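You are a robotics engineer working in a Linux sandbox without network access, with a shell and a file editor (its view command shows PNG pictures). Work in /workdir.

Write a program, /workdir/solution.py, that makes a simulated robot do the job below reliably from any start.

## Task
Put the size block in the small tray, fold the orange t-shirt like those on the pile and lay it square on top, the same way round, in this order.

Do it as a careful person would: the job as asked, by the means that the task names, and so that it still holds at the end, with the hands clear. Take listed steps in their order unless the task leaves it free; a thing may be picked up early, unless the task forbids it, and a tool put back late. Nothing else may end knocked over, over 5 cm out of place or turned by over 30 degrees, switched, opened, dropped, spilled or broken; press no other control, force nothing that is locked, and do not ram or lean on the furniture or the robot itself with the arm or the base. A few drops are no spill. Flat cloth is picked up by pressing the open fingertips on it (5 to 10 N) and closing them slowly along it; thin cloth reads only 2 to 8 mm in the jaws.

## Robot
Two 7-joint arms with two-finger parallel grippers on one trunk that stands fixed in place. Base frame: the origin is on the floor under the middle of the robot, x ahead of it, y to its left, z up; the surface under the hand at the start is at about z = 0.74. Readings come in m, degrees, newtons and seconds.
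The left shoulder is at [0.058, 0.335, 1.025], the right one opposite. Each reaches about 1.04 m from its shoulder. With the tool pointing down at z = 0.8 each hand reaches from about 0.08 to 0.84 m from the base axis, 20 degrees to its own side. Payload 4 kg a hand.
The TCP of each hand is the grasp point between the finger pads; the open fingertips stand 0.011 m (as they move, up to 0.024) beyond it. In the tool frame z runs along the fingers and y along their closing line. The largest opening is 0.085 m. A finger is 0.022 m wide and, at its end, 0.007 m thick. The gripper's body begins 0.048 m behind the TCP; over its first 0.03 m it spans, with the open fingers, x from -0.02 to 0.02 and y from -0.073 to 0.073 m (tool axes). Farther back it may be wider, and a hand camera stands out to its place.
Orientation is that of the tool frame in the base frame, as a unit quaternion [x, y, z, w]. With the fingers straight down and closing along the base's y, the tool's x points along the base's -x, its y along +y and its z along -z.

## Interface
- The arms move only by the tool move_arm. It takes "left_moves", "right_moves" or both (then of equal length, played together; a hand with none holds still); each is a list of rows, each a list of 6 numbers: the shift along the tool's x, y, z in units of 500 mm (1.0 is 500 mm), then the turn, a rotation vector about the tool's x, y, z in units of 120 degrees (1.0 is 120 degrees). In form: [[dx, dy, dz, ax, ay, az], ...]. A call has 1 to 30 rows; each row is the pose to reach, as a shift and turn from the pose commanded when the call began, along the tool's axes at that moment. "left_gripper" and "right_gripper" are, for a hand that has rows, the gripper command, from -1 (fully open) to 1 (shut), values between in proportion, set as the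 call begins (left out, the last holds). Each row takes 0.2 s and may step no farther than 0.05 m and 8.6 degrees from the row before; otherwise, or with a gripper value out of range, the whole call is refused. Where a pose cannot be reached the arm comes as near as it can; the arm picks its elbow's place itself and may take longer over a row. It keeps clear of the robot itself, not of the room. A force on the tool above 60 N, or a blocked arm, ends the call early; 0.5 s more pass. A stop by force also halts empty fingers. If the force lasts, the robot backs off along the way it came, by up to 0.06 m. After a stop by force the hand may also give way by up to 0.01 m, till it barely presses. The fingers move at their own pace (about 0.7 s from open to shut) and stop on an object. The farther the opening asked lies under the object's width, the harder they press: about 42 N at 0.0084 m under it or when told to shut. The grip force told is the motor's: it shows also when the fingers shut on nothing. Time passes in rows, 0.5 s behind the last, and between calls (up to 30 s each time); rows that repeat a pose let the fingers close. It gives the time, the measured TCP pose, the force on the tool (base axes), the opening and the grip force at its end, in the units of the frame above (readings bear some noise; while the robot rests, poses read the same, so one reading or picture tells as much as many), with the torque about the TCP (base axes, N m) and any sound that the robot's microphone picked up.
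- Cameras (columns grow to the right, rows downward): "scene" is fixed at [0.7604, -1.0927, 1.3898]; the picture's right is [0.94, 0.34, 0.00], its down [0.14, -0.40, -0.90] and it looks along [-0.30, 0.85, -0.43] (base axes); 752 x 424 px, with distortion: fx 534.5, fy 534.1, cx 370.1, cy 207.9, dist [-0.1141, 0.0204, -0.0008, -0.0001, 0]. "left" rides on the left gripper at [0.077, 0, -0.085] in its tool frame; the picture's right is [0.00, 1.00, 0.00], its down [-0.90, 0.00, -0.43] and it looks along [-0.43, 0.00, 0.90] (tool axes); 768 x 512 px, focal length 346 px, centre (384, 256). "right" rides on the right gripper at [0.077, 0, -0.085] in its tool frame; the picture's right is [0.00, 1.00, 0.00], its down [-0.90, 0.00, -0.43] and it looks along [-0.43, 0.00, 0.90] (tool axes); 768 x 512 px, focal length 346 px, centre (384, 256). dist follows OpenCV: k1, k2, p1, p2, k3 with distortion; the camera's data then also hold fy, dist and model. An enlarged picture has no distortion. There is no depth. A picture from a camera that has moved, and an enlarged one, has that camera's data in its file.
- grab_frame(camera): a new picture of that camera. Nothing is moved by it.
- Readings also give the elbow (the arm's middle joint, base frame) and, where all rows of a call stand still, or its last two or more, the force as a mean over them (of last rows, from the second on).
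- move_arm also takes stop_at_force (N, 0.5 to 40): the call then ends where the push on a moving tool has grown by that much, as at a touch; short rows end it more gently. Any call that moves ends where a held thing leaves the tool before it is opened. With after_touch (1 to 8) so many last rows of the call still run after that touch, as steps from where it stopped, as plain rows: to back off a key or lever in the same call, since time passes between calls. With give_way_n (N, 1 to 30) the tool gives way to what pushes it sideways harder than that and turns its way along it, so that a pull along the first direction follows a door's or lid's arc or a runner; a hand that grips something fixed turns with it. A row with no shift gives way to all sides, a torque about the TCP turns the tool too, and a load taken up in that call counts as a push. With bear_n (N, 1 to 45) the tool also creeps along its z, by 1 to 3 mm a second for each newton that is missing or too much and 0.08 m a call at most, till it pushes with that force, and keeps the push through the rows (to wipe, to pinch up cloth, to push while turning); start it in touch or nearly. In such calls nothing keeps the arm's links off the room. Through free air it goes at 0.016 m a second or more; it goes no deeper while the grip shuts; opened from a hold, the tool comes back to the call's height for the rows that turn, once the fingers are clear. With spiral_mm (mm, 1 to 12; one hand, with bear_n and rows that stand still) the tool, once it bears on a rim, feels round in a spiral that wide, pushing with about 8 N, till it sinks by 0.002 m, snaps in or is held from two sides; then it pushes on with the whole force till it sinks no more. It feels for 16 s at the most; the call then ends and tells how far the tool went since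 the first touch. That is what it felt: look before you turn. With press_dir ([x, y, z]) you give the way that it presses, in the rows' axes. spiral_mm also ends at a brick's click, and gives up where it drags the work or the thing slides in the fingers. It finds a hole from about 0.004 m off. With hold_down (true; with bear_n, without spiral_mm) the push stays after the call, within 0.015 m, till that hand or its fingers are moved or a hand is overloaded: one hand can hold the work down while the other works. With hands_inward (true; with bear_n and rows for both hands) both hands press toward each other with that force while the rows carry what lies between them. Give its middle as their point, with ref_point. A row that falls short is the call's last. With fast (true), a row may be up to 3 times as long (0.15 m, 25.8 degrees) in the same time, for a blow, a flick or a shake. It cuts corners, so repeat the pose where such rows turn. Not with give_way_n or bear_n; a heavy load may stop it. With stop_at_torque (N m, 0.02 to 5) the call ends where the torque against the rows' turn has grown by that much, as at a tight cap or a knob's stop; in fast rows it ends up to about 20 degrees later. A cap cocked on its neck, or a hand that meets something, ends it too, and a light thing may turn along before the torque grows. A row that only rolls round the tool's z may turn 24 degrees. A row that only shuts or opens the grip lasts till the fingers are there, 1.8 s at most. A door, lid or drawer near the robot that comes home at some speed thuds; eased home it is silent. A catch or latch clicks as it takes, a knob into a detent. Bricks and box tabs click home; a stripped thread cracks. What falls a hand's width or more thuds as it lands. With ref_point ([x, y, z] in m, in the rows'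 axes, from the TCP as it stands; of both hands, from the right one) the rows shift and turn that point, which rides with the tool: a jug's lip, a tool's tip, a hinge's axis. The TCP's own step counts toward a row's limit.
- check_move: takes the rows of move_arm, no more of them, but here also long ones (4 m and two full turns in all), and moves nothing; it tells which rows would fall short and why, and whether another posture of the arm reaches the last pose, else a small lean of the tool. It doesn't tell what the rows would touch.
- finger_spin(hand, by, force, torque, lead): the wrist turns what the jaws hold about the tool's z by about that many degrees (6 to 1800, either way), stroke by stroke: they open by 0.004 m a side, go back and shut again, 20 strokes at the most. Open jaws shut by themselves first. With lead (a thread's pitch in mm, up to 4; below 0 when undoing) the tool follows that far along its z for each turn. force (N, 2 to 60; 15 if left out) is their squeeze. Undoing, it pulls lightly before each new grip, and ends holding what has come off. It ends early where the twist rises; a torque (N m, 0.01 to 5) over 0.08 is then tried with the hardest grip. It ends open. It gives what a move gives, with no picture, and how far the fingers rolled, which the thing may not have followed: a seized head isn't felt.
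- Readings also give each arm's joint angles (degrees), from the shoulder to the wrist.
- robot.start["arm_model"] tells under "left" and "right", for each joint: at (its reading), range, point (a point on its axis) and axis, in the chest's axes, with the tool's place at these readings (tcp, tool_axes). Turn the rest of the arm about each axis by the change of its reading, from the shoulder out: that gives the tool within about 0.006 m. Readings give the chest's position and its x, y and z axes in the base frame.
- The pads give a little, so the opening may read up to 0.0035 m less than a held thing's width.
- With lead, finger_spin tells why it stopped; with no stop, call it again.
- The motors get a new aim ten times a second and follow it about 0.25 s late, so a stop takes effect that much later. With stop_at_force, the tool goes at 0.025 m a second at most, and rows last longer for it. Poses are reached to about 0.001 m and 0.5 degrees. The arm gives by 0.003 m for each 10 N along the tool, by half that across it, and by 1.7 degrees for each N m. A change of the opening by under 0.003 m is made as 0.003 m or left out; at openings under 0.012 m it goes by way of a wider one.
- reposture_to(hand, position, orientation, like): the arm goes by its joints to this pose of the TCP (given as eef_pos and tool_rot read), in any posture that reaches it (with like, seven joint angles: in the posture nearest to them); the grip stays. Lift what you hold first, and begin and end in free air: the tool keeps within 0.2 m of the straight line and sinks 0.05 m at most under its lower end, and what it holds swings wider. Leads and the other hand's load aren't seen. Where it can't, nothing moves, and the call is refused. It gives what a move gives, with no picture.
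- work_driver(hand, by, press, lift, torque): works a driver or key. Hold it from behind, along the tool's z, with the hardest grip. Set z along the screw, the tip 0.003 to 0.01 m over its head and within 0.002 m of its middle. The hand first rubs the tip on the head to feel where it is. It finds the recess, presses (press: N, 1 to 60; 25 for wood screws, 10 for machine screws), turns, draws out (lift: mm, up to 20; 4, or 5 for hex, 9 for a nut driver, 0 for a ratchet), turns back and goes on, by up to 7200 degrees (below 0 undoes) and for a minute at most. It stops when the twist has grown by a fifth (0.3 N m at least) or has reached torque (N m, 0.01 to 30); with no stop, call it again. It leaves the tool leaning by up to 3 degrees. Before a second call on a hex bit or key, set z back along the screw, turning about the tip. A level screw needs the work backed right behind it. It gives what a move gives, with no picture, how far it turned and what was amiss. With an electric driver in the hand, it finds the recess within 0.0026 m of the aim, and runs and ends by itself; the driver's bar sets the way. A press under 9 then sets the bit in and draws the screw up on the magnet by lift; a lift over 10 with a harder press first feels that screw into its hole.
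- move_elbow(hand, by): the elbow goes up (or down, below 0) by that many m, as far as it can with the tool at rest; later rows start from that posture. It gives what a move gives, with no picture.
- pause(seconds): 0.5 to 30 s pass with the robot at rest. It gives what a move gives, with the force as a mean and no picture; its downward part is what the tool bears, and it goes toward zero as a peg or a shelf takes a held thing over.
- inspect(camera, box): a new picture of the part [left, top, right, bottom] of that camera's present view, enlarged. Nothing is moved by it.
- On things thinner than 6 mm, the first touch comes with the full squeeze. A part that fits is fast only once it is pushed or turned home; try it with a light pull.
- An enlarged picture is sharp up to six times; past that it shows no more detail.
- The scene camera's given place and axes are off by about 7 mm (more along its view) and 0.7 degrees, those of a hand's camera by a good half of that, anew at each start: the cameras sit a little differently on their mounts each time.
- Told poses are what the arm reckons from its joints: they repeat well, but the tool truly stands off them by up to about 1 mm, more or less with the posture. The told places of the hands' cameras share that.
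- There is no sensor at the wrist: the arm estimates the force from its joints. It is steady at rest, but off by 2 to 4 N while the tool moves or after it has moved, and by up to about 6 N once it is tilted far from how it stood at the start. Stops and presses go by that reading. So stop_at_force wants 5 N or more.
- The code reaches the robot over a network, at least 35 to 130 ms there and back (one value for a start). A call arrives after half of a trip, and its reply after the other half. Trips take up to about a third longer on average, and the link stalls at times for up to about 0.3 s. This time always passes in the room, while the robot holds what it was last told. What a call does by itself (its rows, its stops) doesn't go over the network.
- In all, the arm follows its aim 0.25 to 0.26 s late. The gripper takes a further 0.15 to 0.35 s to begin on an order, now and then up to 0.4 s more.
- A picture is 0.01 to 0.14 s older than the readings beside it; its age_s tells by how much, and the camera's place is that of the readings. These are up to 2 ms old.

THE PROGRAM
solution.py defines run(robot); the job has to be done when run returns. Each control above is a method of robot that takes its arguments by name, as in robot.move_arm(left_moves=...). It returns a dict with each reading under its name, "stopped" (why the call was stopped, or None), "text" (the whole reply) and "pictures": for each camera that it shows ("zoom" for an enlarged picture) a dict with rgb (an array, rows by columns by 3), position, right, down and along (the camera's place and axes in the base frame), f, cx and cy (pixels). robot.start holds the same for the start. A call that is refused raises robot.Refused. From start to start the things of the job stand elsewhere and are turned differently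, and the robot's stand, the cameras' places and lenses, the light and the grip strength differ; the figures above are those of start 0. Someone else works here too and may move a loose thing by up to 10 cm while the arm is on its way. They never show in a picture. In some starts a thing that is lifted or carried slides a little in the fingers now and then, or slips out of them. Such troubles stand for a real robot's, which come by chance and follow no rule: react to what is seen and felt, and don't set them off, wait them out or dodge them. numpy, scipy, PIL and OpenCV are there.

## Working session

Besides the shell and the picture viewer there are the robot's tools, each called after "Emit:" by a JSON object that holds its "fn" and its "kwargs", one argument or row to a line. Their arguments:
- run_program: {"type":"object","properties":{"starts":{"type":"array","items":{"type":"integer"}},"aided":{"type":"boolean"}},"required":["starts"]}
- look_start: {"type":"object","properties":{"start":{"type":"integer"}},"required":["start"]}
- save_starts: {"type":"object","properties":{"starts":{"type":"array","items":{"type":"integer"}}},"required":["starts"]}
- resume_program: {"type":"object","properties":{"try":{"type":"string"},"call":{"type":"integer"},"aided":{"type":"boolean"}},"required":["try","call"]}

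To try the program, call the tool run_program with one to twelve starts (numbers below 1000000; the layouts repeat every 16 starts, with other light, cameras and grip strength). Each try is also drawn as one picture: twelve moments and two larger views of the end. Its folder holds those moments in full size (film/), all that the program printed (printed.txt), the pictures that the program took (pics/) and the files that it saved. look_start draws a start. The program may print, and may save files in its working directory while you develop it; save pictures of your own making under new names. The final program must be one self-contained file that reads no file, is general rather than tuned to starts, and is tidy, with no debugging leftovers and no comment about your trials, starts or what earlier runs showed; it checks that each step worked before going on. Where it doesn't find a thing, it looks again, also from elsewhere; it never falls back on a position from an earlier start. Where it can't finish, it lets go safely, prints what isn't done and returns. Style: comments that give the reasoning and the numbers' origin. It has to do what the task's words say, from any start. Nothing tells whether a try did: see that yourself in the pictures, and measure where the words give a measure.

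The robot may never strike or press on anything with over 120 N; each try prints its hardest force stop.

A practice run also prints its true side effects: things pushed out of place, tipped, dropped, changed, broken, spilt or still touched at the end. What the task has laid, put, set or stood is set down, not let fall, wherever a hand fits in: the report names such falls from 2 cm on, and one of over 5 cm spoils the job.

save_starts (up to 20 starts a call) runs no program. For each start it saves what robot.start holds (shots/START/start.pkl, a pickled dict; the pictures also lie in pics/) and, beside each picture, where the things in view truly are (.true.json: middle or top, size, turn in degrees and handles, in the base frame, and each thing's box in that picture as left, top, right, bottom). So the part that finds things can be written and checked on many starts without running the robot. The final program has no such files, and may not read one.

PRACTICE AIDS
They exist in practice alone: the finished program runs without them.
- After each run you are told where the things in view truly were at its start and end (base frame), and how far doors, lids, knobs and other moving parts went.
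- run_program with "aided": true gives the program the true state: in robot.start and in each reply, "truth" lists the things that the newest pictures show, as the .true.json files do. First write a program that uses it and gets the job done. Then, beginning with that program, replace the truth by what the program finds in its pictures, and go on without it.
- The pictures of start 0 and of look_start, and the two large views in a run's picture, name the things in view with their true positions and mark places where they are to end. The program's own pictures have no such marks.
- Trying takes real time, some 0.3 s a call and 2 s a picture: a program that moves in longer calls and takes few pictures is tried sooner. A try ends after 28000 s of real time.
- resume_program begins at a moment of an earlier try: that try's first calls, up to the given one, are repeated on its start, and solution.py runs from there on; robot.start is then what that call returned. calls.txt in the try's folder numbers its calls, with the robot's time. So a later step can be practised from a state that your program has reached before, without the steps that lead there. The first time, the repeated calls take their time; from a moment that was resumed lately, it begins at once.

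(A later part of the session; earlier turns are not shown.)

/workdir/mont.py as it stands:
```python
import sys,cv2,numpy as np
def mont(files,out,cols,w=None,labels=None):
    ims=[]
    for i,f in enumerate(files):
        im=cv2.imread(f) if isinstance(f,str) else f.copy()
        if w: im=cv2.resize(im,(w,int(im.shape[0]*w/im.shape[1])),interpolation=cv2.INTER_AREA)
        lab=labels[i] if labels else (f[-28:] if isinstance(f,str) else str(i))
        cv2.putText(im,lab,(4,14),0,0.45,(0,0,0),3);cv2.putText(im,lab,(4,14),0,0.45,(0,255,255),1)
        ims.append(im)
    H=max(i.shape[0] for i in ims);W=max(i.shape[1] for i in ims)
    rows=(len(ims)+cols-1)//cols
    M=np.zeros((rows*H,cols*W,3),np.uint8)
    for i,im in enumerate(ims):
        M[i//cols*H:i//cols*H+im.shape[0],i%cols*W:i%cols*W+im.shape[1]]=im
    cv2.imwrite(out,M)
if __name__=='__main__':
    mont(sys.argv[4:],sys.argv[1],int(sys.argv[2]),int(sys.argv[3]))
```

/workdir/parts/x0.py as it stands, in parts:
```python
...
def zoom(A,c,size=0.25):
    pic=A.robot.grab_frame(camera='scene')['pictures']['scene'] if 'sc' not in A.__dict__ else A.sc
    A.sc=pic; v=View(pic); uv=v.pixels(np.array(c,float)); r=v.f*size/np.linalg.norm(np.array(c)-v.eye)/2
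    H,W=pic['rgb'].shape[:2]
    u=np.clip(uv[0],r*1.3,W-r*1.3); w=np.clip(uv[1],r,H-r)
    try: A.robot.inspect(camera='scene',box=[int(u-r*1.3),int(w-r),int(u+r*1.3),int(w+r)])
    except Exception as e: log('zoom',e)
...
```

View /workdir/v/a.png

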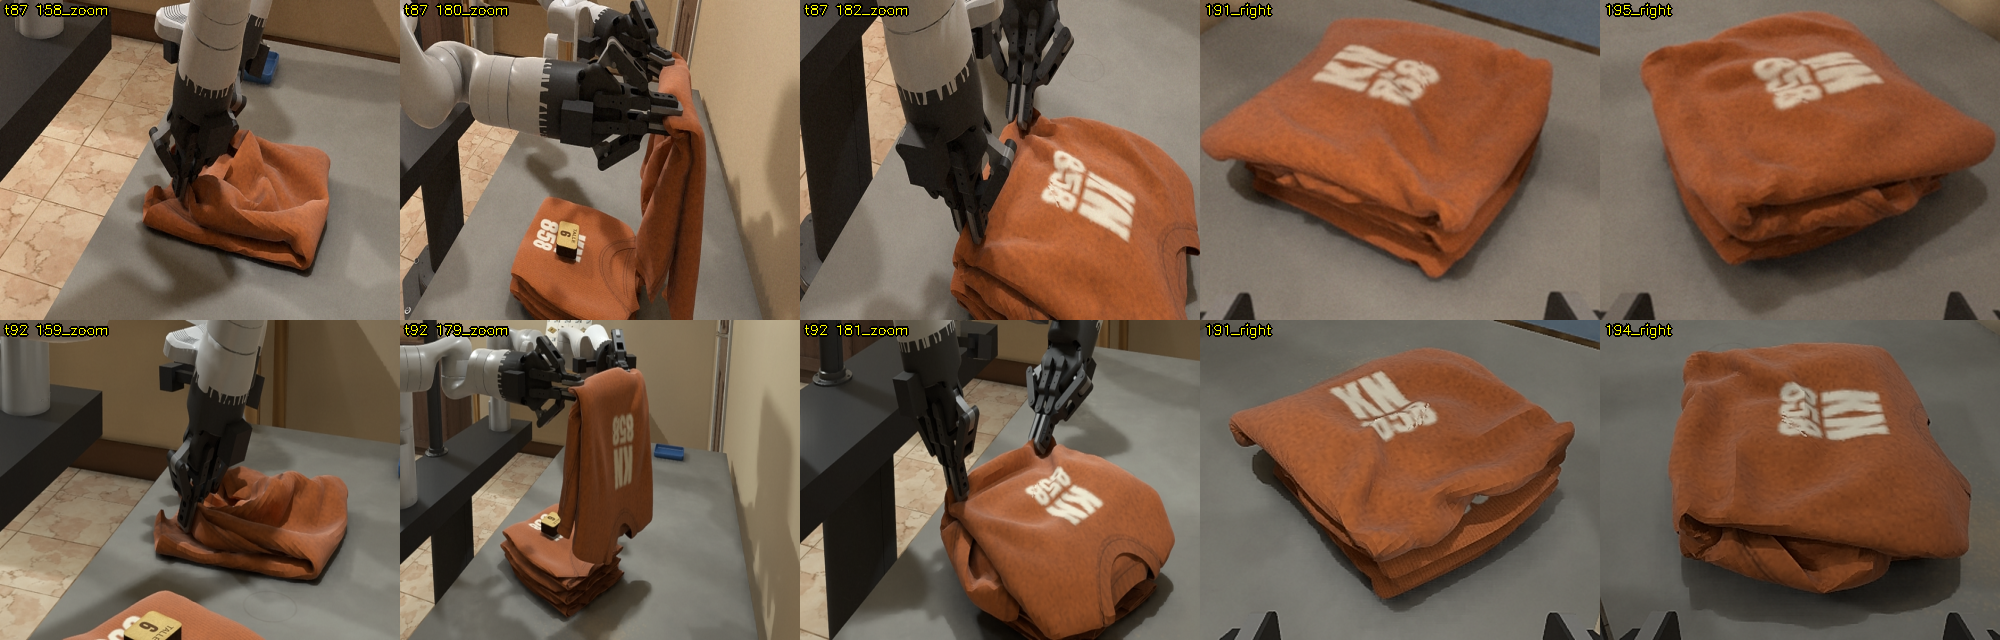

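View /workdir/runs/024_start87/film.png

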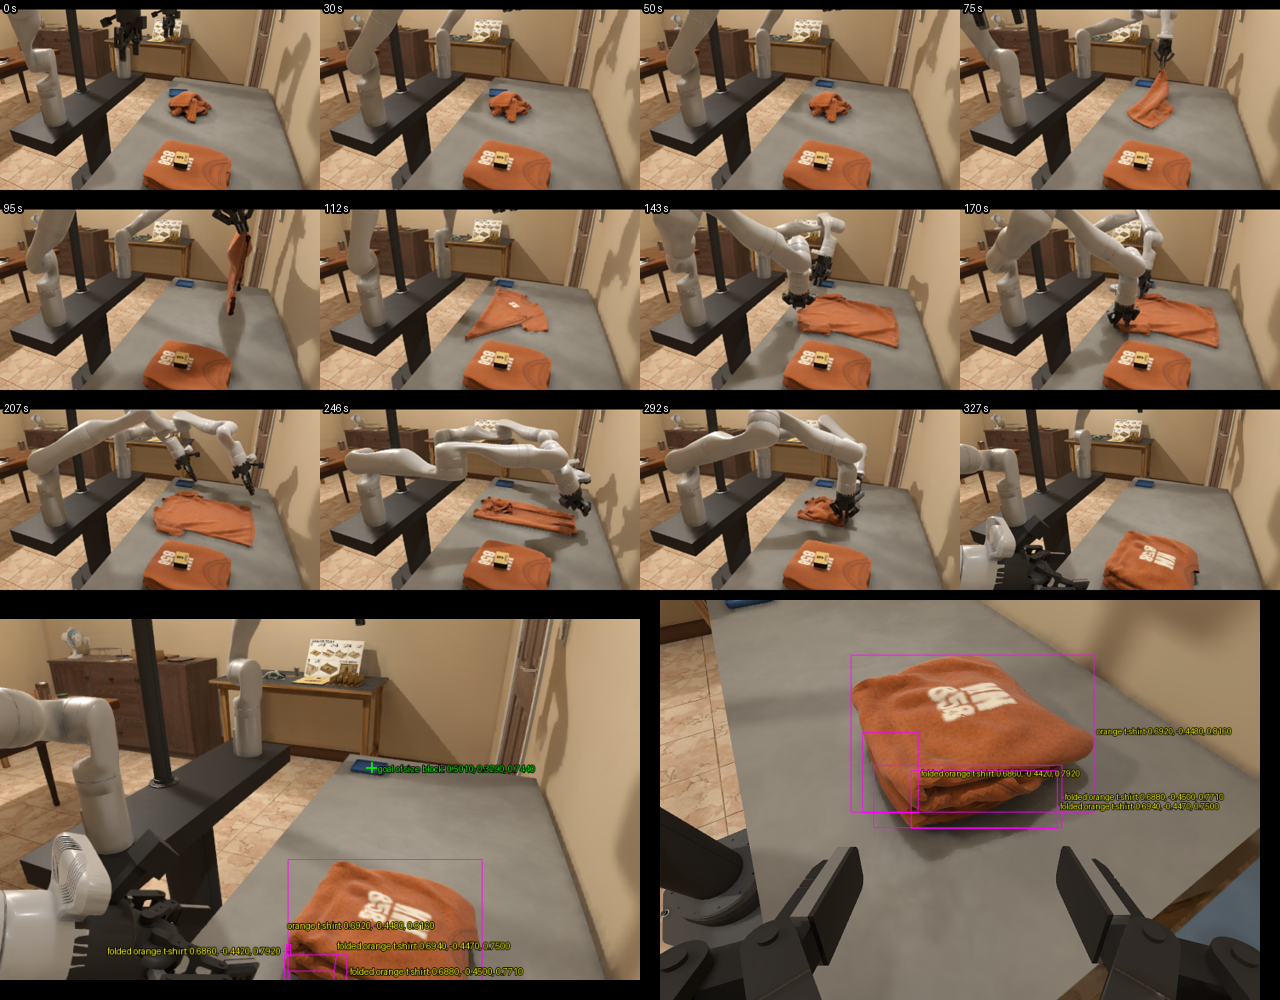

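```bash
cd /workdir && cat parts/10_motion.py parts/30_hands.py
```

```text
import itertools

import cv2
import numpy as np
from scipy import ndimage, optimize
from scipy.spatial.transform import Rotation

HANDS = ('left', 'right')
SIDE = {'left': 1.0, 'right': -1.0}
OTHER = {'left': 'right', 'right': 'left'}
UP = np.array([0.0, 0.0, 1.0])
TABLE = 0.74
OPEN = 0.085
SHOULDER = {h: np.array([0.058, 0.335 * SIDE[h], 1.025]) for h in HANDS}
UPPER_ARM, FOREARM, WRIST = 0.421, 0.3145, 0.3095
REACH = (0.262, 0.71)
CAMERA = np.array([0.077, 0.0, -0.085])
POSTURE = [-24, 26, -96, 75, 46, 97, -61]
HEADS = (-150, 100)


class Trouble(Exception):
    """A step that cannot be done."""


def unit(v):
    return np.asarray(v, float) / max(np.linalg.norm(v), 1e-9)


def way(angle):
    return np.array([np.cos(np.radians(angle)), np.sin(np.radians(angle))])


def bearing(v):
    return float(np.degrees(np.arctan2(v[1], v[0])))


def wrap(angle, period=360.0):
    return (angle + period / 2) % period - period / 2


def across(v):
    return np.array([-v[1], v[0]])


def at(xy, height):
    return np.array([xy[0], xy[1], TABLE + height])


def frame(head=0.0, lean=0.0):
    return Rotation.from_euler('ZY', [head, -lean], degrees=True).as_matrix() @ np.diag([1.0, -1.0, -1.0])


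def strain(hand, p, R):
    """Above 0 where the wrist would be too far from the shoulder, too near to it, or bent too sharply."""
    arm = p - WRIST * R[:, 2] - SHOULDER[hand]
    span = np.linalg.norm(arm)
    along = arm / span
    lift = unit(UP - along[2] * along)
    sag = np.arccos(np.clip((span ** 2 + FOREARM ** 2 - UPPER_ARM ** 2) / (2 * span * FOREARM), -1, 1))
    forearm = along * np.cos(sag) - lift * np.sin(sag)
    bend = np.arccos(np.clip(forearm @ R[:, 2], -1, 1))
    return max(span - REACH[1], REACH[0] - span, 0.3 * (bend - np.radians(100)))


def eased(hand, p, R):
    """R, tipped away from the shoulder or toward it as far as the arm needs to get to p."""
    if strain(hand, p, R) <= 0:
        return R
    ray = unit(p - SHOULDER[hand])
    turn = unit(np.cross(R[:, 2], ray))
    cramped = np.linalg.norm(p - WRIST * R[:, 2] - SHOULDER[hand]) < REACH[0]
    turn *= -0.7 if cramped else np.arccos(np.clip(R[:, 2] @ ray, -1, 1))
    low, high = 0.0, 0.9
    for _ in range(9):
        mid = (low + high) / 2
        low, high = (mid, high) if strain(hand, p, Rotation.from_rotvec(turn * mid).as_matrix() @ R) > 0 else (low, mid)
    return Rotation.from_rotvec(turn * high).as_matrix() @ R


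def apart(A, B):
    return np.degrees(np.arccos(np.clip((np.sum(A * B) - 1) / 2, -1, 1)))


def between(a, b, share):
    turn = Rotation.from_matrix(a[1].T @ b[1]).as_rotvec()
    return a[0] + share * (b[0] - a[0]), a[1] @ Rotation.from_rotvec(share * turn).as_matrix()


def rolled(R, axis, angle):
    return Rotation.from_rotvec(np.radians(angle) * np.r_[axis, 0.0]).as_matrix() @ R


class Arms:
    def __init__(self, robot):
        self.robot = robot
        self.state = dict(robot.start)

    def pos(self, hand):
        return np.array(self.state[hand + '_eef_pos'], float)

    def rot(self, hand):
        return Rotation.from_quat(self.state[hand + '_tool_rot']).as_matrix()

    def width(self, hand):
        return self.state[hand + '_width']

    def holds(self, hand):
        return self.width(hand) > 0.0007 and self.state[hand + '_gripper_force'] > 5

    def swing_out(self, hand):
        """Keeps the elbow swung outward by 30 to 80 degrees about the line from shoulder to wrist.

        Left to itself it wanders inward; the upper arm then circles the vertical and winds joint 1 to its end.
        """
        along = unit(self.pos(hand) - WRIST * self.rot(hand)[:, 2] - SHOULDER[hand])
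        top = unit(UP - along[2] * along)
        elbow = self.state[hand + '_elbow'] - SHOULDER[hand]
        up, out = elbow @ top, SIDE[hand] * elbow @ np.cross(top, along)
        swing = np.degrees(np.arctan2(out, up))
        if (swing < 3 or self.state[hand + '_joint angles'][1] < 0) and self.pos(hand)[2] > TABLE + 0.3 and not self.holds(hand):
            self.repose(hand, self.pos(hand), self.rot(hand))
        elif swing > 0 and not 30 < swing < 80 and self.pos(hand)[2] > TABLE + 0.09:
            by = (np.hypot(up, out) * np.cos(np.radians(50)) - up) * top[2]
            self.state.update(self.robot.move_elbow(hand=hand, by=float(np.sign(by) * max(abs(by), 0.02))))
            trace(self, 'elbow %.3f' % by)

    def play(self, rows, jaws=None, **options):
        for hand, poses in rows.items():
            p0, R0 = self.pos(hand), self.rot(hand)
            options[hand + '_moves'] = [
                np.r_[R0.T @ (p - p0) / 0.5, Rotation.from_matrix(R0.T @ R).as_rotvec(degrees=True) / 120].tolist()
                for p, R in poses]
            if jaws and hand in jaws:
                options[hand + '_gripper'] = float(np.clip(1 - 2 * jaws[hand] / 0.085, -1, 1))
        self.state.update(self.robot.move_arm(**options))
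        trace(self, 'move %d rows' % len(poses))
        return not self.state['stopped'] and 'short by' not in self.state['text']

    def move(self, paths, speed=0.5, jaws=None, rest=0, soft=False, **options):
        """paths: {hand: [(p, R), ...]}"""
        for hand in paths:
            if not self.holds(hand):
                self.swing_out(hand)
        now = {h: (self.pos(h), self.rot(h)) for h in paths}
        fine = {h: [now[h]] for h in paths}
        for i in range(len(next(iter(paths.values())))):
            goal = {h: (now[h][0] if paths[h][i][0] is None else np.asarray(paths[h][i][0], float),
                        now[h][1] if paths[h][i][1] is None else paths[h][i][1]) for h in paths}
            n = 1 + int(max(max(np.linalg.norm(goal[h][0] - now[h][0]) / 0.006, apart(goal[h][1], now[h][1]) / 1.5) for h in paths))
            share = np.arange(1, n + 1)[:, None] / n
            for h in paths:
                turn = Rotation.from_matrix(now[h][1].T @ goal[h][1]).as_rotvec()
                fine[h] += [(p, eased(h, p, R)) for p, R in zip(now[h][0] + share * (goal[h][0] - now[h][0]),
                                                                now[h][1] @ Rotation.from_rotvec(share * turn).as_matrix())]
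            now = goal
        fast = speed > 0.22
        step, swing = 0.2 * speed, 20.0 if fast else 6.5
        cost = np.cumsum(np.max([[0.0] + [max(np.linalg.norm(b[0] - a[0]) / step, apart(a[1], b[1]) / swing)
                                          for a, b in zip(f, f[1:])] for f in fine.values()], axis=0))
        n = max(1, int(np.ceil(cost[-1] * (1.5 if soft else 1))))
        share = np.arange(1, n + 1) / n
        if soft:
            share = share - 0.5 * np.sin(2 * np.pi * share) / (2 * np.pi)
        picks = np.interp(np.r_[share, np.ones(rest)] * cost[-1], cost + 1e-9 * np.arange(len(cost)), np.arange(len(cost)))
        rows = {h: [between(f[int(k)], f[min(int(k) + 1, len(f) - 1)], k % 1) for k in picks] for h, f in fine.items()}
        if fast:
            options['fast'] = True
        for first in range(0, len(picks), 30):
            if not self.play({h: rows[h][first:first + 30] for h in paths}, jaws, **options):
                return False
        return True

    def hold(self, hands, rows=1, jaws=None, **options):
        for hand in hands:
            options[hand + '_moves'] = [[0.0] * 6] * rows
            if jaws is not None:
                options[hand + '_gripper'] = float(np.clip(1 - 2 * jaws / 0.085, -1, 1))
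        self.state.update(self.robot.move_arm(**options))
        trace(self, 'hold %s' % jaws)

    def rise(self, hands, height=0.16):
        """Lifts those of the hands that are low straight up, over everything on the table."""
        low = [h for h in hands if self.pos(h)[2] < TABLE + height - 0.03]
        if low:
            self.move({h: [(at(self.pos(h), height), None)] for h in low})

    def repose(self, hand, p, R):
        like = POSTURE[:6] + [POSTURE[6] - SIDE[hand] * wrap(bearing(R[:, 1]) + 90)]
        try:
            self.state.update(self.robot.reposture_to(hand=hand, position=p.tolist(), like=like,
                                                      orientation=Rotation.from_matrix(R).as_quat().tolist()))
        except self.robot.Refused as refusal:
            log('refused', refusal)
        trace(self, 'repose')



# ---------------------------------------------------------------- handling cloth

TIPS = 0.024  # The fingertips stand this far beyond the TCP when the jaws are half open or less.
JAWS = 0.04


def stances(hand, xy, heads, least=20, turn=0.0):
    """Those heads from which the hand gets to xy and can go on to turn so far, each with the lean that it needs.

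    The lean of 20 degrees brings the camera in over the fingers, away from the wall and the other hand.
    """
    for head in wrap(np.asarray(heads, float)):
        if all(HEADS[0] <= a * SIDE[hand] <= HEADS[1] for a in (head, head + turn)):
            for lean in [*range(least, 65, 5), *range(least - 5, -1, -5)]:
                if strain(hand, at(xy, TIPS), frame(head, lean)) <= 0:
                    yield head, lean
                    break


def stance(hand, xy, edge, turn=0.0):
    """(head, lean) for a pinch at xy whose jaws close as squarely as they can across an edge of that bearing."""
    found = list(stances(hand, xy, edge + np.arange(0, 360, 7.5), turn=turn))
    if not found:
        raise Trouble('a place on the table is out of reach')
    return min(found, key=lambda s: abs(wrap(s[0] - edge, 180)) + 0.7 * abs(s[1] - 20) + 0.05 * abs(s[0] + 60 * SIDE[hand]))


def pinch(arms, grips, jaws=JAWS, thick=0.004, ground=0.0):
    """Presses the open fingertips on the cloth with 7 N and shuts them along it. grips: {hand: (xy, R)}"""
    arms.move({h: [(at(xy, ground + 0.11), R)] for h, (xy, R) in grips.items()}, jaws=dict.fromkeys(grips, jaws))
    if not arms.move({h: [(at(xy, ground + thick + TIPS + 0.003), R)] for h, (xy, R) in grips.items()}, speed=0.2):
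        raise Trouble('the hands did not get to the cloth')
    press = unit(sum(R.T @ -UP for _, R in grips.values())).tolist()
    arms.hold(grips, rows=5, bear_n=7, press_dir=press)
    arms.hold(grips, jaws=0.0, bear_n=7, press_dir=press)
    check_hold(arms, grips)


def check_hold(arms, hands):
    """Cloth reads 2 mm or more in the jaws, and empty jaws next to nothing."""
    if any(arms.width(h) < 0.001 for h in hands):
        raise Trouble('the fingers are empty')


def carry(arms, paths, **options):
    """Moves hands that hold something; a call ends by itself where it slips out."""
    if not arms.move(paths, **options):
        raise Trouble('a move was cut short (%s)' % (arms.state['stopped'] or 'out of reach'))
    check_hold(arms, paths)


def release(arms, hands, jaws=0.025):
    """Opens just enough to let go, so that the fingers don't spread the cloth, and draws them out upward."""
    arms.hold(hands, jaws=jaws)
    arms.move({h: [(arms.pos(h) + 0.07 * UP, None)] for h in hands}, speed=0.2)
```

```bash
cd /workdir && cat parts/20_sight.py
```

```text
# ---------------------------------------------------------------- sight

# Pictures are laid onto a map of the table with 2 mm cells, about a pixel from the survey height.
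# It covers all that the arms can reach.
CELL = 0.002
MAP_CORNER = np.array([1.12, 0.8])
GRID = MAP_CORNER - CELL * np.moveaxis(np.indices((520, 900)), 0, -1)


def cells(xy):
    """(column, row) in the map."""
    return ((MAP_CORNER - np.asarray(xy, float)) / CELL)[..., ::-1]


def sample(layer, xy):
    return ndimage.map_coordinates(layer, np.moveaxis(cells(xy), -1, 0)[::-1], order=1, mode='nearest')


def filled(polygon):
    corners = np.round(cells(polygon) * 8).astype(np.int32)
    return cv2.fillPoly(np.zeros(GRID.shape[:2], np.uint8), [corners], 1, shift=3) > 0


def hull(points):
    return cv2.convexHull(np.asarray(points, np.float32))[:, 0].astype(float)


def outside(mask):
    """Distance to the mask's outline, below 0 inside."""
    out, within = (cv2.distanceTransform(m.astype(np.uint8), cv2.DIST_L2, 5).clip(0, 999) for m in (~mask, mask))
    return (out - within - 0.5 * np.sign(out - within)) * CELL


def grown(mask, by):
    return outside(mask) < by


def area(mask):
    return np.count_nonzero(mask) * CELL ** 2


def largest(mask, least):
    """The largest patch of the mask, its holes filled; None if it covers under `least` m^2."""
    labels, count = ndimage.label(mask)
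    if count:
        patch = labels == 1 + np.bincount(labels.ravel())[1:].argmax()
        if area(patch) >= least:
            return ndimage.binary_fill_holes(patch)
    return None


def outline(mask):
    found = cv2.findContours(mask.astype(np.uint8), cv2.RETR_EXTERNAL, cv2.CHAIN_APPROX_NONE)[0]
    return MAP_CORNER - CELL * max(found, key=len)[:, 0, ::-1]


class Box:
    """A rectangle seen from above; half holds its half sizes along and across its bearing."""

    def __init__(self, centre, angle, half=(0, 0)):
        self.centre, self.angle, self.half = np.array(centre, float), float(angle), np.array(half, float)
        self.axes = np.array([way(angle), way(angle + 90)])

    @classmethod
    def fit(cls, mask):
        """The rectangle that most of the outline lies on, with its bearing along the longer side."""
        points = outline(mask)
        centre, size, angle = cv2.minAreaRect(points.astype(np.float32))
        best = optimize.least_squares(lambda q: cls(q[:2], q[2] * 500, q[3:]).distance(points),
                                      [*centre, angle / 500, size[0] / 2, size[1] / 2], loss='cauchy', f_scale=0.003).x
        box = cls(best[:2], best[2] * 500, best[3:] + CELL / 2)
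        return box if box.half[0] >= box.half[1] else box.facing(box.angle + 90)

    def facing(self, angle):
        """The same rectangle, with that one of its four bearings which is nearest to the angle."""
        quarters = round(wrap(angle - self.angle) / 90)
        return Box(self.centre, wrap(self.angle + 90 * quarters), self.half[::-1] if quarters % 2 else self.half)

    def point(self, along, aside=0.0):
        return self.place([along, aside])

    def place(self, local):
        return self.centre + np.asarray(local) @ self.axes

    def local(self, xy):
        return (np.asarray(xy) - self.centre) @ self.axes.T

    def corners(self, margin=0.0):
        return self.centre + np.array([[1, 1], [1, -1], [-1, -1], [-1, 1]]) * (self.half + margin) @ self.axes

    def distance(self, xy):
        return (np.abs(self.local(xy)) - self.half).max(-1)


class View:
    """One picture of a hand's camera, split into layers that are above 0 where their colour shows."""

    def __init__(self, picture, jaws, grey=None, mount=np.zeros(6)):
        """mount: how the camera is shifted and turned from its told place, in its own axes."""
        told = np.array([picture['right'], picture['down'], picture['along']], float)
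        self.eye = picture['position'] + mount[:3] @ told
        self.axes = Rotation.from_rotvec(mount[3:]).as_matrix().T @ told
        lens = np.array([[picture['f'], 0, picture['cx']], [0, picture['f'], picture['cy']], [0, 0, 1]], float)
        self.projection = lens @ self.axes
        rgb = cv2.GaussianBlur(np.asarray(picture['rgb'])[..., :3].astype(np.float32), (0, 0), 0.7) + 1
        rows, columns = np.indices(rgb.shape[:2])
        down, aside = (rows - picture['cy']) / picture['f'], np.abs(columns - picture['cx']) / picture['f']
        # The fingers fill the lower part of the picture; wide open, they leave a gap in the middle.
        clear = (down < 0.12) | (aside < 0.27) & (down < 0.55) if jaws > 0.08 else down < 0.07
        # The table is grey, so its colour tells the camera's cast.
        if grey is None:
            pale = (down < 0.07) & (aside < 0.5) & (rgb.min(-1) > 0.65 * rgb.max(-1))
            grey = np.median(rgb[pale], axis=0) if pale.any() else np.full(3, 128, np.float32)
        self.grey = grey
        r, g, b = np.moveaxis(rgb / grey, -1, 0)
        warm, red = (r - b) / (r + b), (r - g) / (r + g)
        # The cloth reads warm 0.48 and red 0.28, the table 0, floor and wall warm 0.1 and more.
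        # Each threshold lies half way, where the edge between two colours is.
        orange = np.minimum(red / 0.15, warm / 0.24) - 1
        # The print's green is 1.15 times the red of the cloth around it, the table's only 0.75 times.
        cloth = (orange > 0).astype(np.float32)
        around = (cv2.blur(r * cloth, (31, 31)) + 0.01) / (cv2.blur(cloth, (31, 31)) + 0.001)
        self.layers = {
            'clear': clear - 0.5,
            'orange': orange,
            'yellow': np.minimum(warm - 0.14, g - b - 0.58 * (r - b)),
            'blue': -warm - 0.14,
            'white': g - 0.93 * around,
            'bare': np.minimum(0.055 - np.abs(cv2.blur(warm, (3, 3))), g - 0.35)}

    def plan(self, layer, height):
        """Where on the map the layer shows, if it lies that high above the table."""
        ground = np.column_stack([[0, -CELL, 0], [-CELL, 0, 0], at(MAP_CORNER, height) - self.eye])
        return cv2.warpPerspective(self.layers[layer].astype(np.float32), self.projection @ ground, GRID.shape[1::-1],
                                   flags=cv2.INTER_LINEAR | cv2.WARP_INVERSE_MAP, borderValue=-1) > 0

    def shadow(self, points, top, height):
        """The part of the map at that height which an upright prism hides from this camera."""
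        spread = (self.eye[2] - TABLE - height) / (self.eye[2] - TABLE - top)
        return filled(hull(np.vstack([points, self.eye[:2] + spread * (points - self.eye[:2])])))


def merged(views, layer, height, hidden=None):
    """What the views show of a layer. Two cameras disagree by some mm; their outlines are averaged."""
    seen = [v.plan('clear', height) for v in views]
    if hidden is not None:
        seen = [s & ~v.shadow(*hidden, height) for s, v in zip(seen, views)]
    masks = [v.plan(layer, height) & s for s, v in zip(seen, views)]
    anywhere = np.any(masks, axis=0)
    return sum(outside(np.where(s, m, anywhere)) for s, m in zip(seen, masks)) < 0


def mount_error(sightings):
    """The shift and turn of a camera on its mount that make its rays to one mark meet; None if they don't.

    sightings: (view, the point on its ray where the mark seemed to be). Rays are trusted to 0.7 mm;
    the mount is off by about 3 mm and 0.3 degrees about each axis.
    """
    def misses(q):
        turn = Rotation.from_rotvec(q[3:6]).as_matrix()
        return np.concatenate([np.cross(v.axes @ (q[6:] - v.eye) - q[:3], turn @ v.axes @ unit(seen - v.eye))
                               for v, seen in sightings])

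    start = np.r_[np.zeros(6), np.mean([seen for _, seen in sightings], axis=0)]
    best = optimize.least_squares(lambda q: np.r_[misses(q) / 0.0007, q[:3] / 0.003, q[3:6] / 0.005], start,
                                  loss='soft_l1', f_scale=2, x_scale=0.001).x
    log('mount', best[:3] * 1000, np.degrees(best[3:6]), best[6:], 1000 * np.linalg.norm(misses(best).reshape(-1, 3), axis=1))
    return best[:6] if np.abs(misses(best)).max() < 0.004 else None


def table_top(views):
    """The table, whose edges run along the base's axes: scanned outward from under the hands."""
    seen = np.sum([v.plan('clear', 0) for v in views], axis=0)
    top = np.sum([v.plan('clear', 0) & (v.plan('bare', 0) | v.plan('orange', 0) | v.plan('blue', 0)) for v in views], axis=0)
    middle = np.mean([v.eye[:2] for v in views], axis=0) + [0.08, -0.1]
    column, row = cells(middle).astype(int)

    def run(share, start):
        off = np.flatnonzero(np.r_[True, share < 0.6, True]) - 1
        return off[off < start].max() + 0.5, off[off > start].min() - 0.5

    columns = slice(column - 175, column + 175)
    ends = run(top[:, columns].sum(1) / seen[:, columns].sum(1).clip(1), row)
    rows = slice(int(ends[0]), int(ends[1]))
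    far, near = MAP_CORNER[0] - CELL * np.array(ends)
    left, right = MAP_CORNER[1] - CELL * np.array(run(top[rows].sum(0) / seen[rows].sum(0).clip(1), column))
    return Box([(far + near) / 2, (left + right) / 2], 0, [(far - near) / 2, (left - right) / 2])
```

```bash
cd /workdir && cat parts/40_bench.py; cat t6.py dry.py
```

```text
# ---------------------------------------------------------------- the table and the hard things on it

RIM = 0.016  # Height of the tray.
BLOCK = 0.018  # Thickness of the block.
LANE = 0.30  # Half the shirt's span over the sleeves, and 3 cm to spare.


def camera_pose(xy, height, head=0.0, lean=22.0):
    """The TCP's pose that puts the hand's camera above xy."""
    R = frame(head, lean)
    return at(xy, height) - R @ CAMERA, R


class Bench:
    """Looks at the table, and handles the block and the tray."""

    def __init__(self, robot):
        self.arms = Arms(robot)
        self.grey, self.mount = {}, dict.fromkeys(HANDS, np.zeros(6))
        self.table = self.pile = self.pile_top = self.pile_print = self.tray_home = None

    @property
    def near(self):
        return self.table.centre[0] - self.table.half[0]

    @property
    def lane(self):
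        """y of the line along which the shirt is worked: as near to the pile as the sleeves allow."""
        return self.pile.corners()[:, 1].max() + LANE

    def view(self, hand):
        self.arms.state.update(self.arms.robot.grab_frame(camera=hand))
        view = View(self.arms.state['pictures'][hand], self.arms.width(hand), self.grey.get(hand), self.mount[hand])
        self.grey[hand] = view.grey
        return view

    def survey(self, y, ahead=0.2, height=0.58, lean=22.0):
        """Both cameras look down from either side of y, so far ahead of the table's near edge."""
        poses = {h: camera_pose([self.near + ahead, y + 0.14 * SIDE[h]], height, 0, lean) for h in HANDS}
        self.arms.rise(HANDS)
        # Turning a hand on its way up would draw the elbow inward.
        if any(self.arms.pos(h)[2] < TABLE + 0.3 and apart(self.arms.rot(h), poses[h][1]) > 45 for h in HANDS):
            self.arms.move({h: [(poses[h][0] + [0, 0.04 * SIDE[h], -0.1], None)] for h in HANDS})
        self.arms.move({h: [poses[h]] for h in HANDS}, jaws=dict.fromkeys(HANDS, OPEN), rest=1)
        return [self.view(h) for h in HANDS]

    def stand_by(self, hand):
        """The pose in which a hand leaves the table to the other."""
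        return np.array([0.38, 0.58 * SIDE[hand], 1.2]), frame(0, 10)

    def let_go(self):
        """Sets whatever the hands hold down on the free middle of the table, and lifts them clear."""
        arms = self.arms
        held = [h for h in HANDS if arms.holds(h)]
        if held:
            middle = np.mean([arms.pos(h)[:2] for h in held], axis=0)
            shift = np.array([self.near + 0.2, self.lane if self.pile_print is not None else self.table.centre[1]]) - middle
            # What is still on the table is let go where it is.
            if max(arms.pos(h)[2] for h in held) > TABLE + 0.06:
                arms.move({h: [(at(arms.pos(h)[:2] + shift, z), None) for z in (max(arms.pos(h)[2] - TABLE, 0.15), 0.1)] for h in held}, speed=0.2)
                arms.move({h: [(at(arms.pos(h), 0.024), None)] for h in held}, speed=0.05, stop_at_force=6)
            arms.hold(held, jaws=min(OPEN, max(arms.width(h) for h in held) + 0.02))
        arms.rise(HANDS)

    def sweep(self, first):
        """Surveys from more and more places, for as long as the caller goes on looking."""
        for aside, ahead in ((first, 0.2), (-first, 0.2), (first, 0.1), (0.0, 0.3), (1.5 * first, 0.3), (-first, 0.1)):
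            yield self.survey(self.table.centre[1] + aside, ahead)

    def get_ready(self):
        """Brings both arms into a posture from which the wrists can turn both ways, and measures the table."""
        arms = self.arms
        poses = {h: camera_pose([0.45, 0.17 * SIDE[h]], 0.62, 0, 20) for h in HANDS}
        arms.move({h: [(np.array([0.42, 0.28 * SIDE[h], 1.2]), None)] for h in HANDS})
        for hand in HANDS:
            arms.repose(hand, *poses[hand])
        views = []
        for lean in (18, 40):
            arms.move({h: [camera_pose([0.45, 0.17 * SIDE[h]], 0.62, 0, lean)] for h in HANDS},
                      jaws=dict.fromkeys(HANDS, OPEN), rest=1)
            views += [self.view(h) for h in HANDS]
        self.table = table_top(views)
        log('table', self.table.centre - self.table.half, self.table.centre + self.table.half)
        if self.table.half.min() < 0.25:
            raise Trouble('the table was not made out')

    def tray_in(self, views):
        blue = largest(merged(views, 'blue', RIM) & self.above_table(0), 0.002)
        tray = blue is not None and Box.fit(filled(hull(GRID[blue])))
        whole = tray and np.any([v.plan('clear', RIM) for v in views], axis=0)[grown(blue, 0.004)].all()
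        return tray if whole and 0.035 < tray.half.min() and tray.half.max() < 0.07 else None

    def above_table(self, height):
        """The part of the map where something that high is seen against the table, not the floor or the wall."""
        return filled(self.table.corners(-0.004 - 0.9 * height))

    def block_in(self, views, height):
        yellow = largest(merged(views, 'yellow', height) & self.above_table(height), 0.0006)
        block = yellow is not None and Box.fit(filled(hull(GRID[yellow])))
        return block if block and block.half.max() < 0.04 else None

    def find_tray(self):
        for views in self.sweep(0.25):
            tray = self.tray_in(views)
            if tray:
                return tray
        raise Trouble('the tray was not found')

    def find_block(self):
        """The block's top and its height: the one at which both cameras see yellow in the same place."""
        heights = np.arange(0.01, 0.14, 0.005)
        for views in self.sweep(0.25 if self.pile else -0.2):
            shared = [area(views[0].plan('yellow', h) & views[1].plan('yellow', h) & self.above_table(h)) for h in heights]
            height = heights[np.argmax(shared)]
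            block = max(shared) > 0.0005 and self.block_in(views, height)
            if block:
                return block, height
        raise Trouble('the block was not found')

    def close_look(self, hand, xy, height, head, find):
        """Looks at a thing from 0.26 m above, and follows it until it lies where the last look put it."""
        def look(distance):
            # The thing is kept 15 degrees above the picture's middle: half way from the fingers to the upper border.
            poses = [camera_pose(xy - distance * np.tan(np.radians(lean - 10)) * way(head), height + distance, head, lean)
                     for lean in (15, 5, 25, 35, 45)]
            self.arms.move({hand: [min(poses, key=lambda pose: max(strain(hand, *pose), 0))]}, speed=0.22 if self.arms.holds(hand) else 0.5, rest=1)
            return find([self.view(hand)])

        for _ in range(4):
            box = look(0.26)
            log('  close look', xy, box and (box.centre, box.angle, box.half))
            if box and np.linalg.norm(box.centre - xy) < 0.02:
                return box
            box = box or look(0.45)
            if not box:
                break
            xy = box.centre
        raise Trouble('a thing is no longer where it was seen')

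    def pick_block(self, block, height, lean):
        """Takes the block by two sides with the right hand. Returns the height of what it lay on."""
        arms, hand = self.arms, 'right'
        radial = block.facing(bearing(block.centre - SHOULDER[hand][:2])).angle
        head = next((a for a in (radial, radial + 90, radial - 90) if HEADS[0] <= -a <= HEADS[1]
                     and strain(hand, at(block.centre, height), frame(a, lean)) <= 0), radial)
        arms.move({'left': [self.stand_by('left')], hand: [camera_pose(block.centre, height + 0.3, head, lean)]},
                  jaws={hand: OPEN})
        block = self.close_look(hand, block.centre, height, head, lambda v: self.block_in(v, height)).facing(head)
        # The leaning fingertips reach ahead of the TCP; they are to close on the block's middle.
        xy, R = block.point(-0.014 * np.sin(np.radians(lean))), frame(block.angle, lean)
        span = 2 * block.half[1]
        arms.move({hand: [(at(xy, height + 0.04), R)]}, speed=0.2, jaws={hand: span + 0.025})
        arms.move({hand: [(at(xy, max(height - 0.03, 0.012)), R)]}, speed=0.05, stop_at_force=5)
        felt = arms.pos(hand)[2] - TABLE
        arms.move({hand: [(at(xy, felt + 0.007), R)]}, speed=0.05)
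        arms.hold([hand], jaws=0.0)
        carry(arms, {hand: [(at(xy, max(felt, 0.09) + 0.06), R)]}, speed=0.15)
        if arms.width(hand) < 0.012:
            raise Trouble('the block is not in the fingers')
        return felt - 0.019

    def set_block(self, tray, lean):
        """Sets the block down in the tray, lengthwise where the arm's reach allows it."""
        arms, hand = self.arms, 'right'
        held = arms.width(hand)

        def best_head(tray):
            radial = bearing(tray.centre - SHOULDER[hand][:2])
            heads = [a for a in radial + np.arange(-50, 50, 2.5) if strain(hand, at(tray.centre, 0.025), frame(a, lean)) <= 0]
            return min(heads or [radial], key=lambda a: abs(wrap(a - tray.angle, 90)) + 0.1 * abs(wrap(a - tray.angle - 90, 180)))

        # The way over passes 4 cm above the heap.
        head = best_head(tray)
        carry(arms, {hand: [(at(tray.centre - 0.11 * way(head), 0.15), frame(head, lean))]}, speed=0.22, soft=True)
        tray = self.close_look(hand, tray.centre, 0.04, head, self.tray_in)
        head = best_head(tray)
        xy, R = tray.centre - 0.014 * np.sin(np.radians(lean)) * way(head), frame(head, lean)
        carry(arms, {hand: [(at(xy, 0.13), R), (at(xy, 0.05), R)]}, speed=0.2)
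        arms.move({hand: [(at(xy, 0.012), R)]}, speed=0.05, stop_at_force=5)
        release(arms, [hand], held + 0.011)
        return tray

    def block_to_tray(self):
        for _ in range(5):
            try:
                tray = self.find_tray()
                block, height = self.find_block()
                log('tray', tray.centre, tray.angle, tray.half, 'block', block.centre, block.angle, block.half, height)
                if height < 0.045 and tray.distance(block.corners()).max() < 0.005:
                    return block
                # The block stays level, so it is picked with the lean that the far tray will need.
                radial = bearing(tray.centre - SHOULDER['right'][:2])
                lean = min([s[1] + 5 for s in stances('right', tray.centre, [radial], least=20)] + [55])
                ground = self.pick_block(block, height, lean)
                if self.pile is None:
                    self.pile, self.pile_top = block, ground
                self.set_block(tray, lean)
            except Trouble as trouble:
                log('trouble', trouble)
                self.let_go()
        raise Trouble('the block is not in the tray')

    def measure_pile(self):
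        """The top shirt's rectangle, with its bearing toward the collar.

        From right above, the lower shirts hide behind the top one. The print lies toward the folded end.
        """
        arms, centre, middle = self.arms, self.pile.centre, self.pile_top - 0.012
        for ahead, height in ((-0.05, 0.5), (-0.05, 0.5), (-0.1, 0.55), (-0.03, 0.48)):
            arms.rise(HANDS)
            pose = camera_pose(centre + [ahead, 0], height, 0, 16)
            arms.move({'right': [pose], 'left': [camera_pose([0.45, max(centre[1] + 0.35, 0)], 0.58)]},
                      jaws=dict.fromkeys(HANDS, OPEN), rest=1)
            view = self.view('right')
            orange = view.plan('orange', middle) & view.plan('clear', middle)
            whole = ndimage.binary_fill_holes(orange)
            # Shrinking by 4 cm parts the pile from cloth that touches it.
            core = largest(grown(whole, -0.04) & (np.linalg.norm(GRID - centre, axis=-1) < 0.15), 0.01)
            if core is None:
                continue
            pile = Box.fit(whole & grown(core, 0.052))
            marks = GRID[view.plan('white', self.pile_top) & (pile.distance(GRID) < -0.02)]
            moved, centre = np.linalg.norm(pile.centre - centre), pile.centre
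            log('pile', pile.centre, pile.angle, pile.half, len(marks), marks.mean(0) if len(marks) else 0, self.pile_top)
            if moved < 0.04 and len(marks) > 50:
                # The rounded edges stand out by some mm beyond the rectangle that most of the outline lies on.
                self.pile = Box(pile.centre, pile.angle, pile.half + 0.004).facing(bearing(pile.centre - marks.mean(0)))
                self.pile_print = marks.mean(0)
                return
        raise Trouble('the pile was not made out')

    def calibrate(self, block):
        """Finds how the cameras sit on their mounts: the left looks at the block from several sides, the right at the print."""
        marks = {'left': (block.centre, BLOCK + 0.004, 'yellow'), 'right': (self.pile_print, self.pile_top, 'white')}
        sightings = {h: [] for h in HANDS}
        for head, height, offset in ((0, 0.22, (-0.04, 0)), (85, 0.22, (0, -0.04)), (85, 0.46, (-0.18, -0.1)), (0, 0.46, (-0.2, -0.17)),
                                     (0, 0.46, (-0.12, 0.17)), (-85, 0.46, (-0.18, 0.1)), (-85, 0.22, (0, 0.04))):
            self.arms.move({h: [camera_pose(np.maximum(xy + offset, [min(xy[0] - 0.04, 0.36), -1]), z + height, head, 20)]
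                            for h, (xy, z, _) in marks.items()}, rest=2)
            for hand, (xy, z, layer) in marks.items():
                view = self.view(hand)
                spots = view.plan(layer, z) & (np.linalg.norm(GRID - xy, axis=-1) < 0.075)
                if area(spots) > 0.0008:
                    spots = filled(hull(GRID[spots]))
                    if view.plan('clear', z)[grown(spots, 0.004)].all():
                        sightings[hand].append((view, at(GRID[spots].mean(0), z)))
        for hand in HANDS:
            error = mount_error(sightings[hand]) if len(sightings[hand]) >= 4 else None
            if error is not None:
                self.mount[hand] = error

    def slide_tray(self, tray, goal):
        """The left hand takes the tray by a wall, beside the block, and slides it to the goal (a Box)."""
        arms, hand = self.arms, 'left'
        arms.rise(HANDS)
        head = bearing(tray.centre - SHOULDER[hand][:2]) / 2
        arms.move({hand: [camera_pose(tray.centre, 0.4, head, 15)], 'right': [self.stand_by('right')]}, jaws={hand: OPEN})
        tray = self.close_look(hand, tray.centre, RIM, head, self.tray_in)
        block = self.block_in([self.view(hand)], BLOCK + 0.004)
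        if not block or tray.distance(block.centre) > 0:
            raise Trouble('the block is not in the tray')
        turn, options = wrap(goal.angle - tray.angle, 180), []
        for quarter in range(4):
            here = tray.facing(tray.angle + 90 * quarter)
            there = Box(goal.centre, here.angle + turn, here.half)
            for side, along in itertools.product((-1, 1), (-1, -0.5, 0, 0.5, 1)):
                # The finger is 22 mm wide and stays 12 mm from the corner; the wall is 3 mm thick.
                spot = along * (here.half[0] - 0.028), side * (here.half[1] - 0.002)
                finger = [here.point(spot[0] + a, spot[1] - side * 0.016) for a in (-0.012, 0, 0.012)]
                leans = [s[1] for box in (here, there) for s in stances(hand, box.point(*spot), [box.angle], least=10)]
                if len(leans) == 2:
                    room = min(block.distance(finger).min(), 0.012)
                    options.append((room - 0.0002 * max(leans) - 0.001 * abs(along), here, there, spot, max(leans)))
        if not options:
            raise Trouble('the tray is out of reach')
        _, here, there, spot, lean = max(options, key=lambda o: o[0])
        log('  tray grip', _, here.angle, spot, lean, turn)
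        spot = spot[0] - TIPS * np.sin(np.radians(lean)) * 0.7, spot[1]
        R, grip = frame(here.angle, lean), TIPS + 0.008
        arms.move({hand: [(at(here.point(*spot), 0.11), R), (at(here.point(*spot), grip + 0.022), R)]}, speed=0.2, jaws={hand: 0.018})
        arms.move({hand: [(at(here.point(*spot), grip), R)]}, speed=0.05, stop_at_force=5)
        if arms.pos(hand)[2] - TABLE < grip + 0.005:
            arms.hold([hand], jaws=0.0)
            if arms.width(hand) > 0.0007:
                arms.move({hand: [(at(there.point(*spot), grip + 0.001), frame(there.angle, lean))]}, speed=0.12, soft=True)
        release(arms, [hand], 0.016)

    def bring_tray(self, goal):
        for _ in range(4):
            tray = self.find_tray()
            log('tray', tray.centre, tray.angle, 'goal', goal.centre, goal.angle)
            if np.linalg.norm(tray.centre - goal.centre) < 0.018 and abs(wrap(tray.angle - goal.angle, 180)) < 12:
                return
            self.slide_tray(tray, goal)
        raise Trouble('the tray could not be slid')

    def make_room(self):
        """Slides the tray out of the place where the shirt will be spread, by as little as will do."""
        tray = self.find_tray()
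        square = Box(tray.centre, 90 * round(tray.angle / 90), tray.half)
        x, y = GRID[..., 0] - self.near, GRID[..., 1] - self.lane
        free = outside((y < 0.21) | (y < LANE - 0.01) & (x < 0.33))
        spots = GRID[::5, ::5].reshape(-1, 2)
        corners = spots[:, None] + square.corners() - tray.centre
        # It stays 1.5 cm inside the table's edges, and leaves the hand 6 cm to the wall.
        fits = (self.table.distance(corners).max(1) < -0.015) & (corners[..., 0].max(1) < self.near + 2 * self.table.half[0] - 0.06)
        room = np.minimum(sample(free, corners).min(1), 0.025)
        best = np.argmax(np.where(fits, room - 0.04 * np.linalg.norm(spots - tray.centre, axis=1), -9))
        log('lane', self.lane, 'room now', sample(free, tray.corners()).min(), 'then', room[best], spots[best])
        if sample(free, tray.corners()).min() < min(0.005, room[best] - 0.01):
            self.tray_home = self.tray_home or tray
            self.bring_tray(Box(spots[best], square.angle, tray.half))

    def restore_tray(self, edge=-1.0):
        """Slides the tray back; where it would touch cloth that reaches to y = edge, up to 2.5 cm short of its place."""
        if self.tray_home:
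            home = self.tray_home
            short = np.clip(edge + 0.008 - home.corners()[:, 1].min(), 0, 0.025)
            self.bring_tray(Box(home.centre + [0, short], home.angle, home.half))
            self.tray_home = None
import sys
from dry import *
from solution import *
from space import NEAR,things
np.set_printoptions(precision=3,suppress=True)
V=len(sys.argv)>3
S.log=print if V else (lambda *a:None)
def make(l):
    D=Dry({h:POSTURE for h in HANDS}); D.shorts=[]; job=Folder(D); T=things(l)
    job.table=Box((NEAR[l]+0.3125,-0.14),0,(0.3125,0.6)); job.view=lambda h:None
    P=T['folded orange t-shirt']; 
    yaw=P['yaw']
    job.pile=Box(P['centre'][:2],yaw+90,(0.118,0.106)); job.pile_top=0.06
    job.survey(job.lane)
    return D,job,T
def flat(pose,shape=SHAPE): return Shirt(filled(pose.place(shape)),np.zeros(GRID.shape[:2],bool))
def case(job,T,name):
    c=np.array([job.near+0.3,job.lane])
    if name=='heap':
        sh=flat(Box(T['orange t-shirt']['centre'][:2],0),Box((0,0),0,(0.08,0.08)).corners())
        job.shirt_in=lambda v:flat(Box((max(job.near+0.2,0.46),job.lane+0.1),0),Box((0,0),0,(0.05,0.22)).corners())
        job.grasp_tip(sh,0); job.lay_by_trail()
    elif name.startswith('sh'):
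        a,front=name[2:-1],name[-1]=='f'; a=float(a)
        pose=Box(c-(0.24 if abs(wrap(a,90))<5 else 0.16)*way(a),a); job.lay_by_shoulders(flat(pose).shoulders(pose),front)
    elif name.startswith('edge'):
        a=float(name[4:]); m=c+(0.2 if a==0 else 0.0)*way(a); d=way(a+90)
        job.lay_by_edge(m-0.165*d,m+0.165*d,0.47)
    elif name=='fold':
        pose=Box((job.collar_x,job.lane),0)
        job.fold_side(flat(pose),pose,'left'); job.survey(job.lane); job.fold_side(flat(pose),pose,'right'); job.survey(job.lane)
        strip=Box(pose.point(0.245),0,(0.24,0.105)); job.fold_half(flat(Box((0,0),0),strip.corners()),strip); job.survey(job.lane,0.1)
        job.lay_on_pile(Box(pose.point(0.125),0,(0.12,0.105)))
    job.survey(job.lane)
for l in map(int,sys.argv[1].split(',')):
    for name in sys.argv[2].split(','):
        D,job,T=make(l); t=D.t; err=''
        try: case(job,T,name)
        except Trouble as e: err=str(e)
        print(l,name,'t %.0f'%(D.t-t),'gap %.3f@%.0f'%D.close,'sw',[round(swivel(job.arms.state,h)) for h in HANDS],err,D.shorts[:1],flush=True)
"""A kinematic stand-in for the robot: follows rows by least-norm IK, to see the postures."""
import numpy as np, ik, solution as S
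from scipy.spatial.transform import Rotation as Rot
class Refused(Exception): pass
class Dry:
    Refused=Refused
    def __init__(s,q): s.q={h:np.array(q[h],float) for h in S.HANDS}; s.t=0; s.shut={h:False for h in S.HANDS}; s.close=(9,0); s.start=s.state('')
    def state(s,text):
        d=dict(clock=s.t,stopped=None,text=text)
        for h in S.HANDS:
            p,R,pts,_=ik.fk(h,s.q[h])
            d.update({h+'_eef_pos':p,h+'_tool_rot':Rot.from_matrix(R).as_quat(),h+'_width':0.004,h+'_force':[0,0,0],h+'_joint angles':s.q[h].copy(),h+'_elbow':pts[3],h+'_gripper_force':40*s.shut[h]})
        return d
    def gap(s):
        """least distance between capsule models of the two arms"""
        pts={}
        for h in S.HANDS:
            p,R,P,_=ik.fk(h,s.q[h]); z=R[:,2]
            ball=[(p-0.0*z,0.02),(p+0.077*R[:,0]-0.085*z,0.03)]+[(p-d*z+a*R[:,1],0.028) for d in (0.06,0.09) for a in (-0.035,0.035)]+[(p-d*z,0.047) for d in (0.13,0.17,0.21,0.26,0.31)]
            ball+=[(P[3]+t*(P[5]-P[3]),0.055) for t in np.linspace(0,1,6)]
            pts[h]=(np.array([b[0] for b in ball]),np.array([b[1] for b in ball]))
        (a,ra),(b,rb)=pts.values()
        return (np.linalg.norm(a[:,None]-b[None],axis=-1)-ra[:,None]-rb[None]).min()
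    def move_arm(s,**k):
        text=''; hs=[h for h in S.HANDS if h+'_moves' in k]; base={h:ik.fk(h,s.q[h])[:2] for h in hs}; last=dict(base)
        n=len(k[hs[0]+'_moves'])
        for i in range(n):
            for h in hs:
                p0,R0=base[h]; r=k[h+'_moves'][i]
                goal=(p0+R0@np.array(r[:3])*0.5,R0@Rot.from_rotvec(np.array(r[3:])*120,degrees=True).as_matrix())
                for sh in (0.33,0.67,1): s.q[h],e=ik.ik(h,s.q[h],*S.between(last[h],goal,sh),n=10)
                last[h]=goal
                if e>0.004: text=f'{h} (row {i} short by {e:.3f} q {np.round(s.q[h])}'
            s.close=min(s.close,(s.gap(),s.t))
            if text: break
            if 'stop_at_force' in k and i>n/3: break
        for h in hs:
            if h+'_gripper' in k: s.shut[h]=k[h+'_gripper']>0.95
        s.t+=0.5+0.2*n
        if text: s.shorts.append((round(s.t,1),text))
        return s.state(text)
    shorts=[]
    def reposture_to(s,hand,position,orientation,like):
        s.q[hand],e=ik.ik(hand,like,np.array(position),Rot.from_quat(orientation).as_matrix(),n=200); s.t+=5
        return s.state('')
    def set_swivel(s,h,goal):
        p,R,_,_=ik.fk(h,s.q[h])
        for i in range(200):
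            sw=S.swivel(s.state(''),h)
            if abs(sw-goal)<1: break
            P,Q,pts,ax=ik.fk(h,s.q[h]); J=np.vstack([np.cross(ax,P-pts).T,ax.T]); n=np.linalg.svd(J)[2][-1]
            q0=s.q[h].copy(); s.q[h]=q0+0.1*n; d=S.swivel(s.state(''),h)-sw
            s.q[h]=ik.ik(h,q0+np.sign(d*(goal-sw))*1.5*n,p,R)[0]
        return s.state('')
    def move_elbow(s,hand,by):
        st=s.state(''); z=st[hand+'_elbow'][2]+by; sw=S.swivel(st,hand)
        for i in range(40):
            sw+=3*np.sign(-by)*np.sign(sw); st=s.set_swivel(hand,sw)
            if (st[hand+'_elbow'][2]-z)*by>=0 or abs(sw)<3: break
        s.t+=1; return st
```

```bash
cd /workdir && ls runs/024_start87/pics/*.png | tr '\n' ' ' | sed 's#runs/024_start87/pics/##g'; python - <<'E'
import cv2,glob
from mont import mont
ims=[];lab=[]
for d in ('runs/024_start87','runs/024_start92'):
    z=sorted(glob.glob(d+'/pics/*zoom.png'))[:-3]
    for f in z: ims.append(cv2.resize(cv2.imread(f),(500,400))); lab.append(f[-30:])
mont(ims,'v/a.png',4,labels=lab,w=500)
E
```

```text
000_left.png 000_right.png 000_scene.png 008_left.png 009_right.png 011_left.png 012_right.png 015_left.png 016_right.png 018_left.png 019_right.png 023_left.png 024_left.png 035_left.png 036_right.png 038_left.png 039_right.png 051_right.png 073_left.png 074_right.png 086_zoom.png 096_left.png 097_right.png 109_zoom.png 117_left.png 118_right.png 135_left.png 136_right.png 149_left.png 150_right.png 158_zoom.png 166_left.png 167_right.png 180_zoom.png 182_zoom.png 188_right.png 191_right.png 195_right.png 
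```

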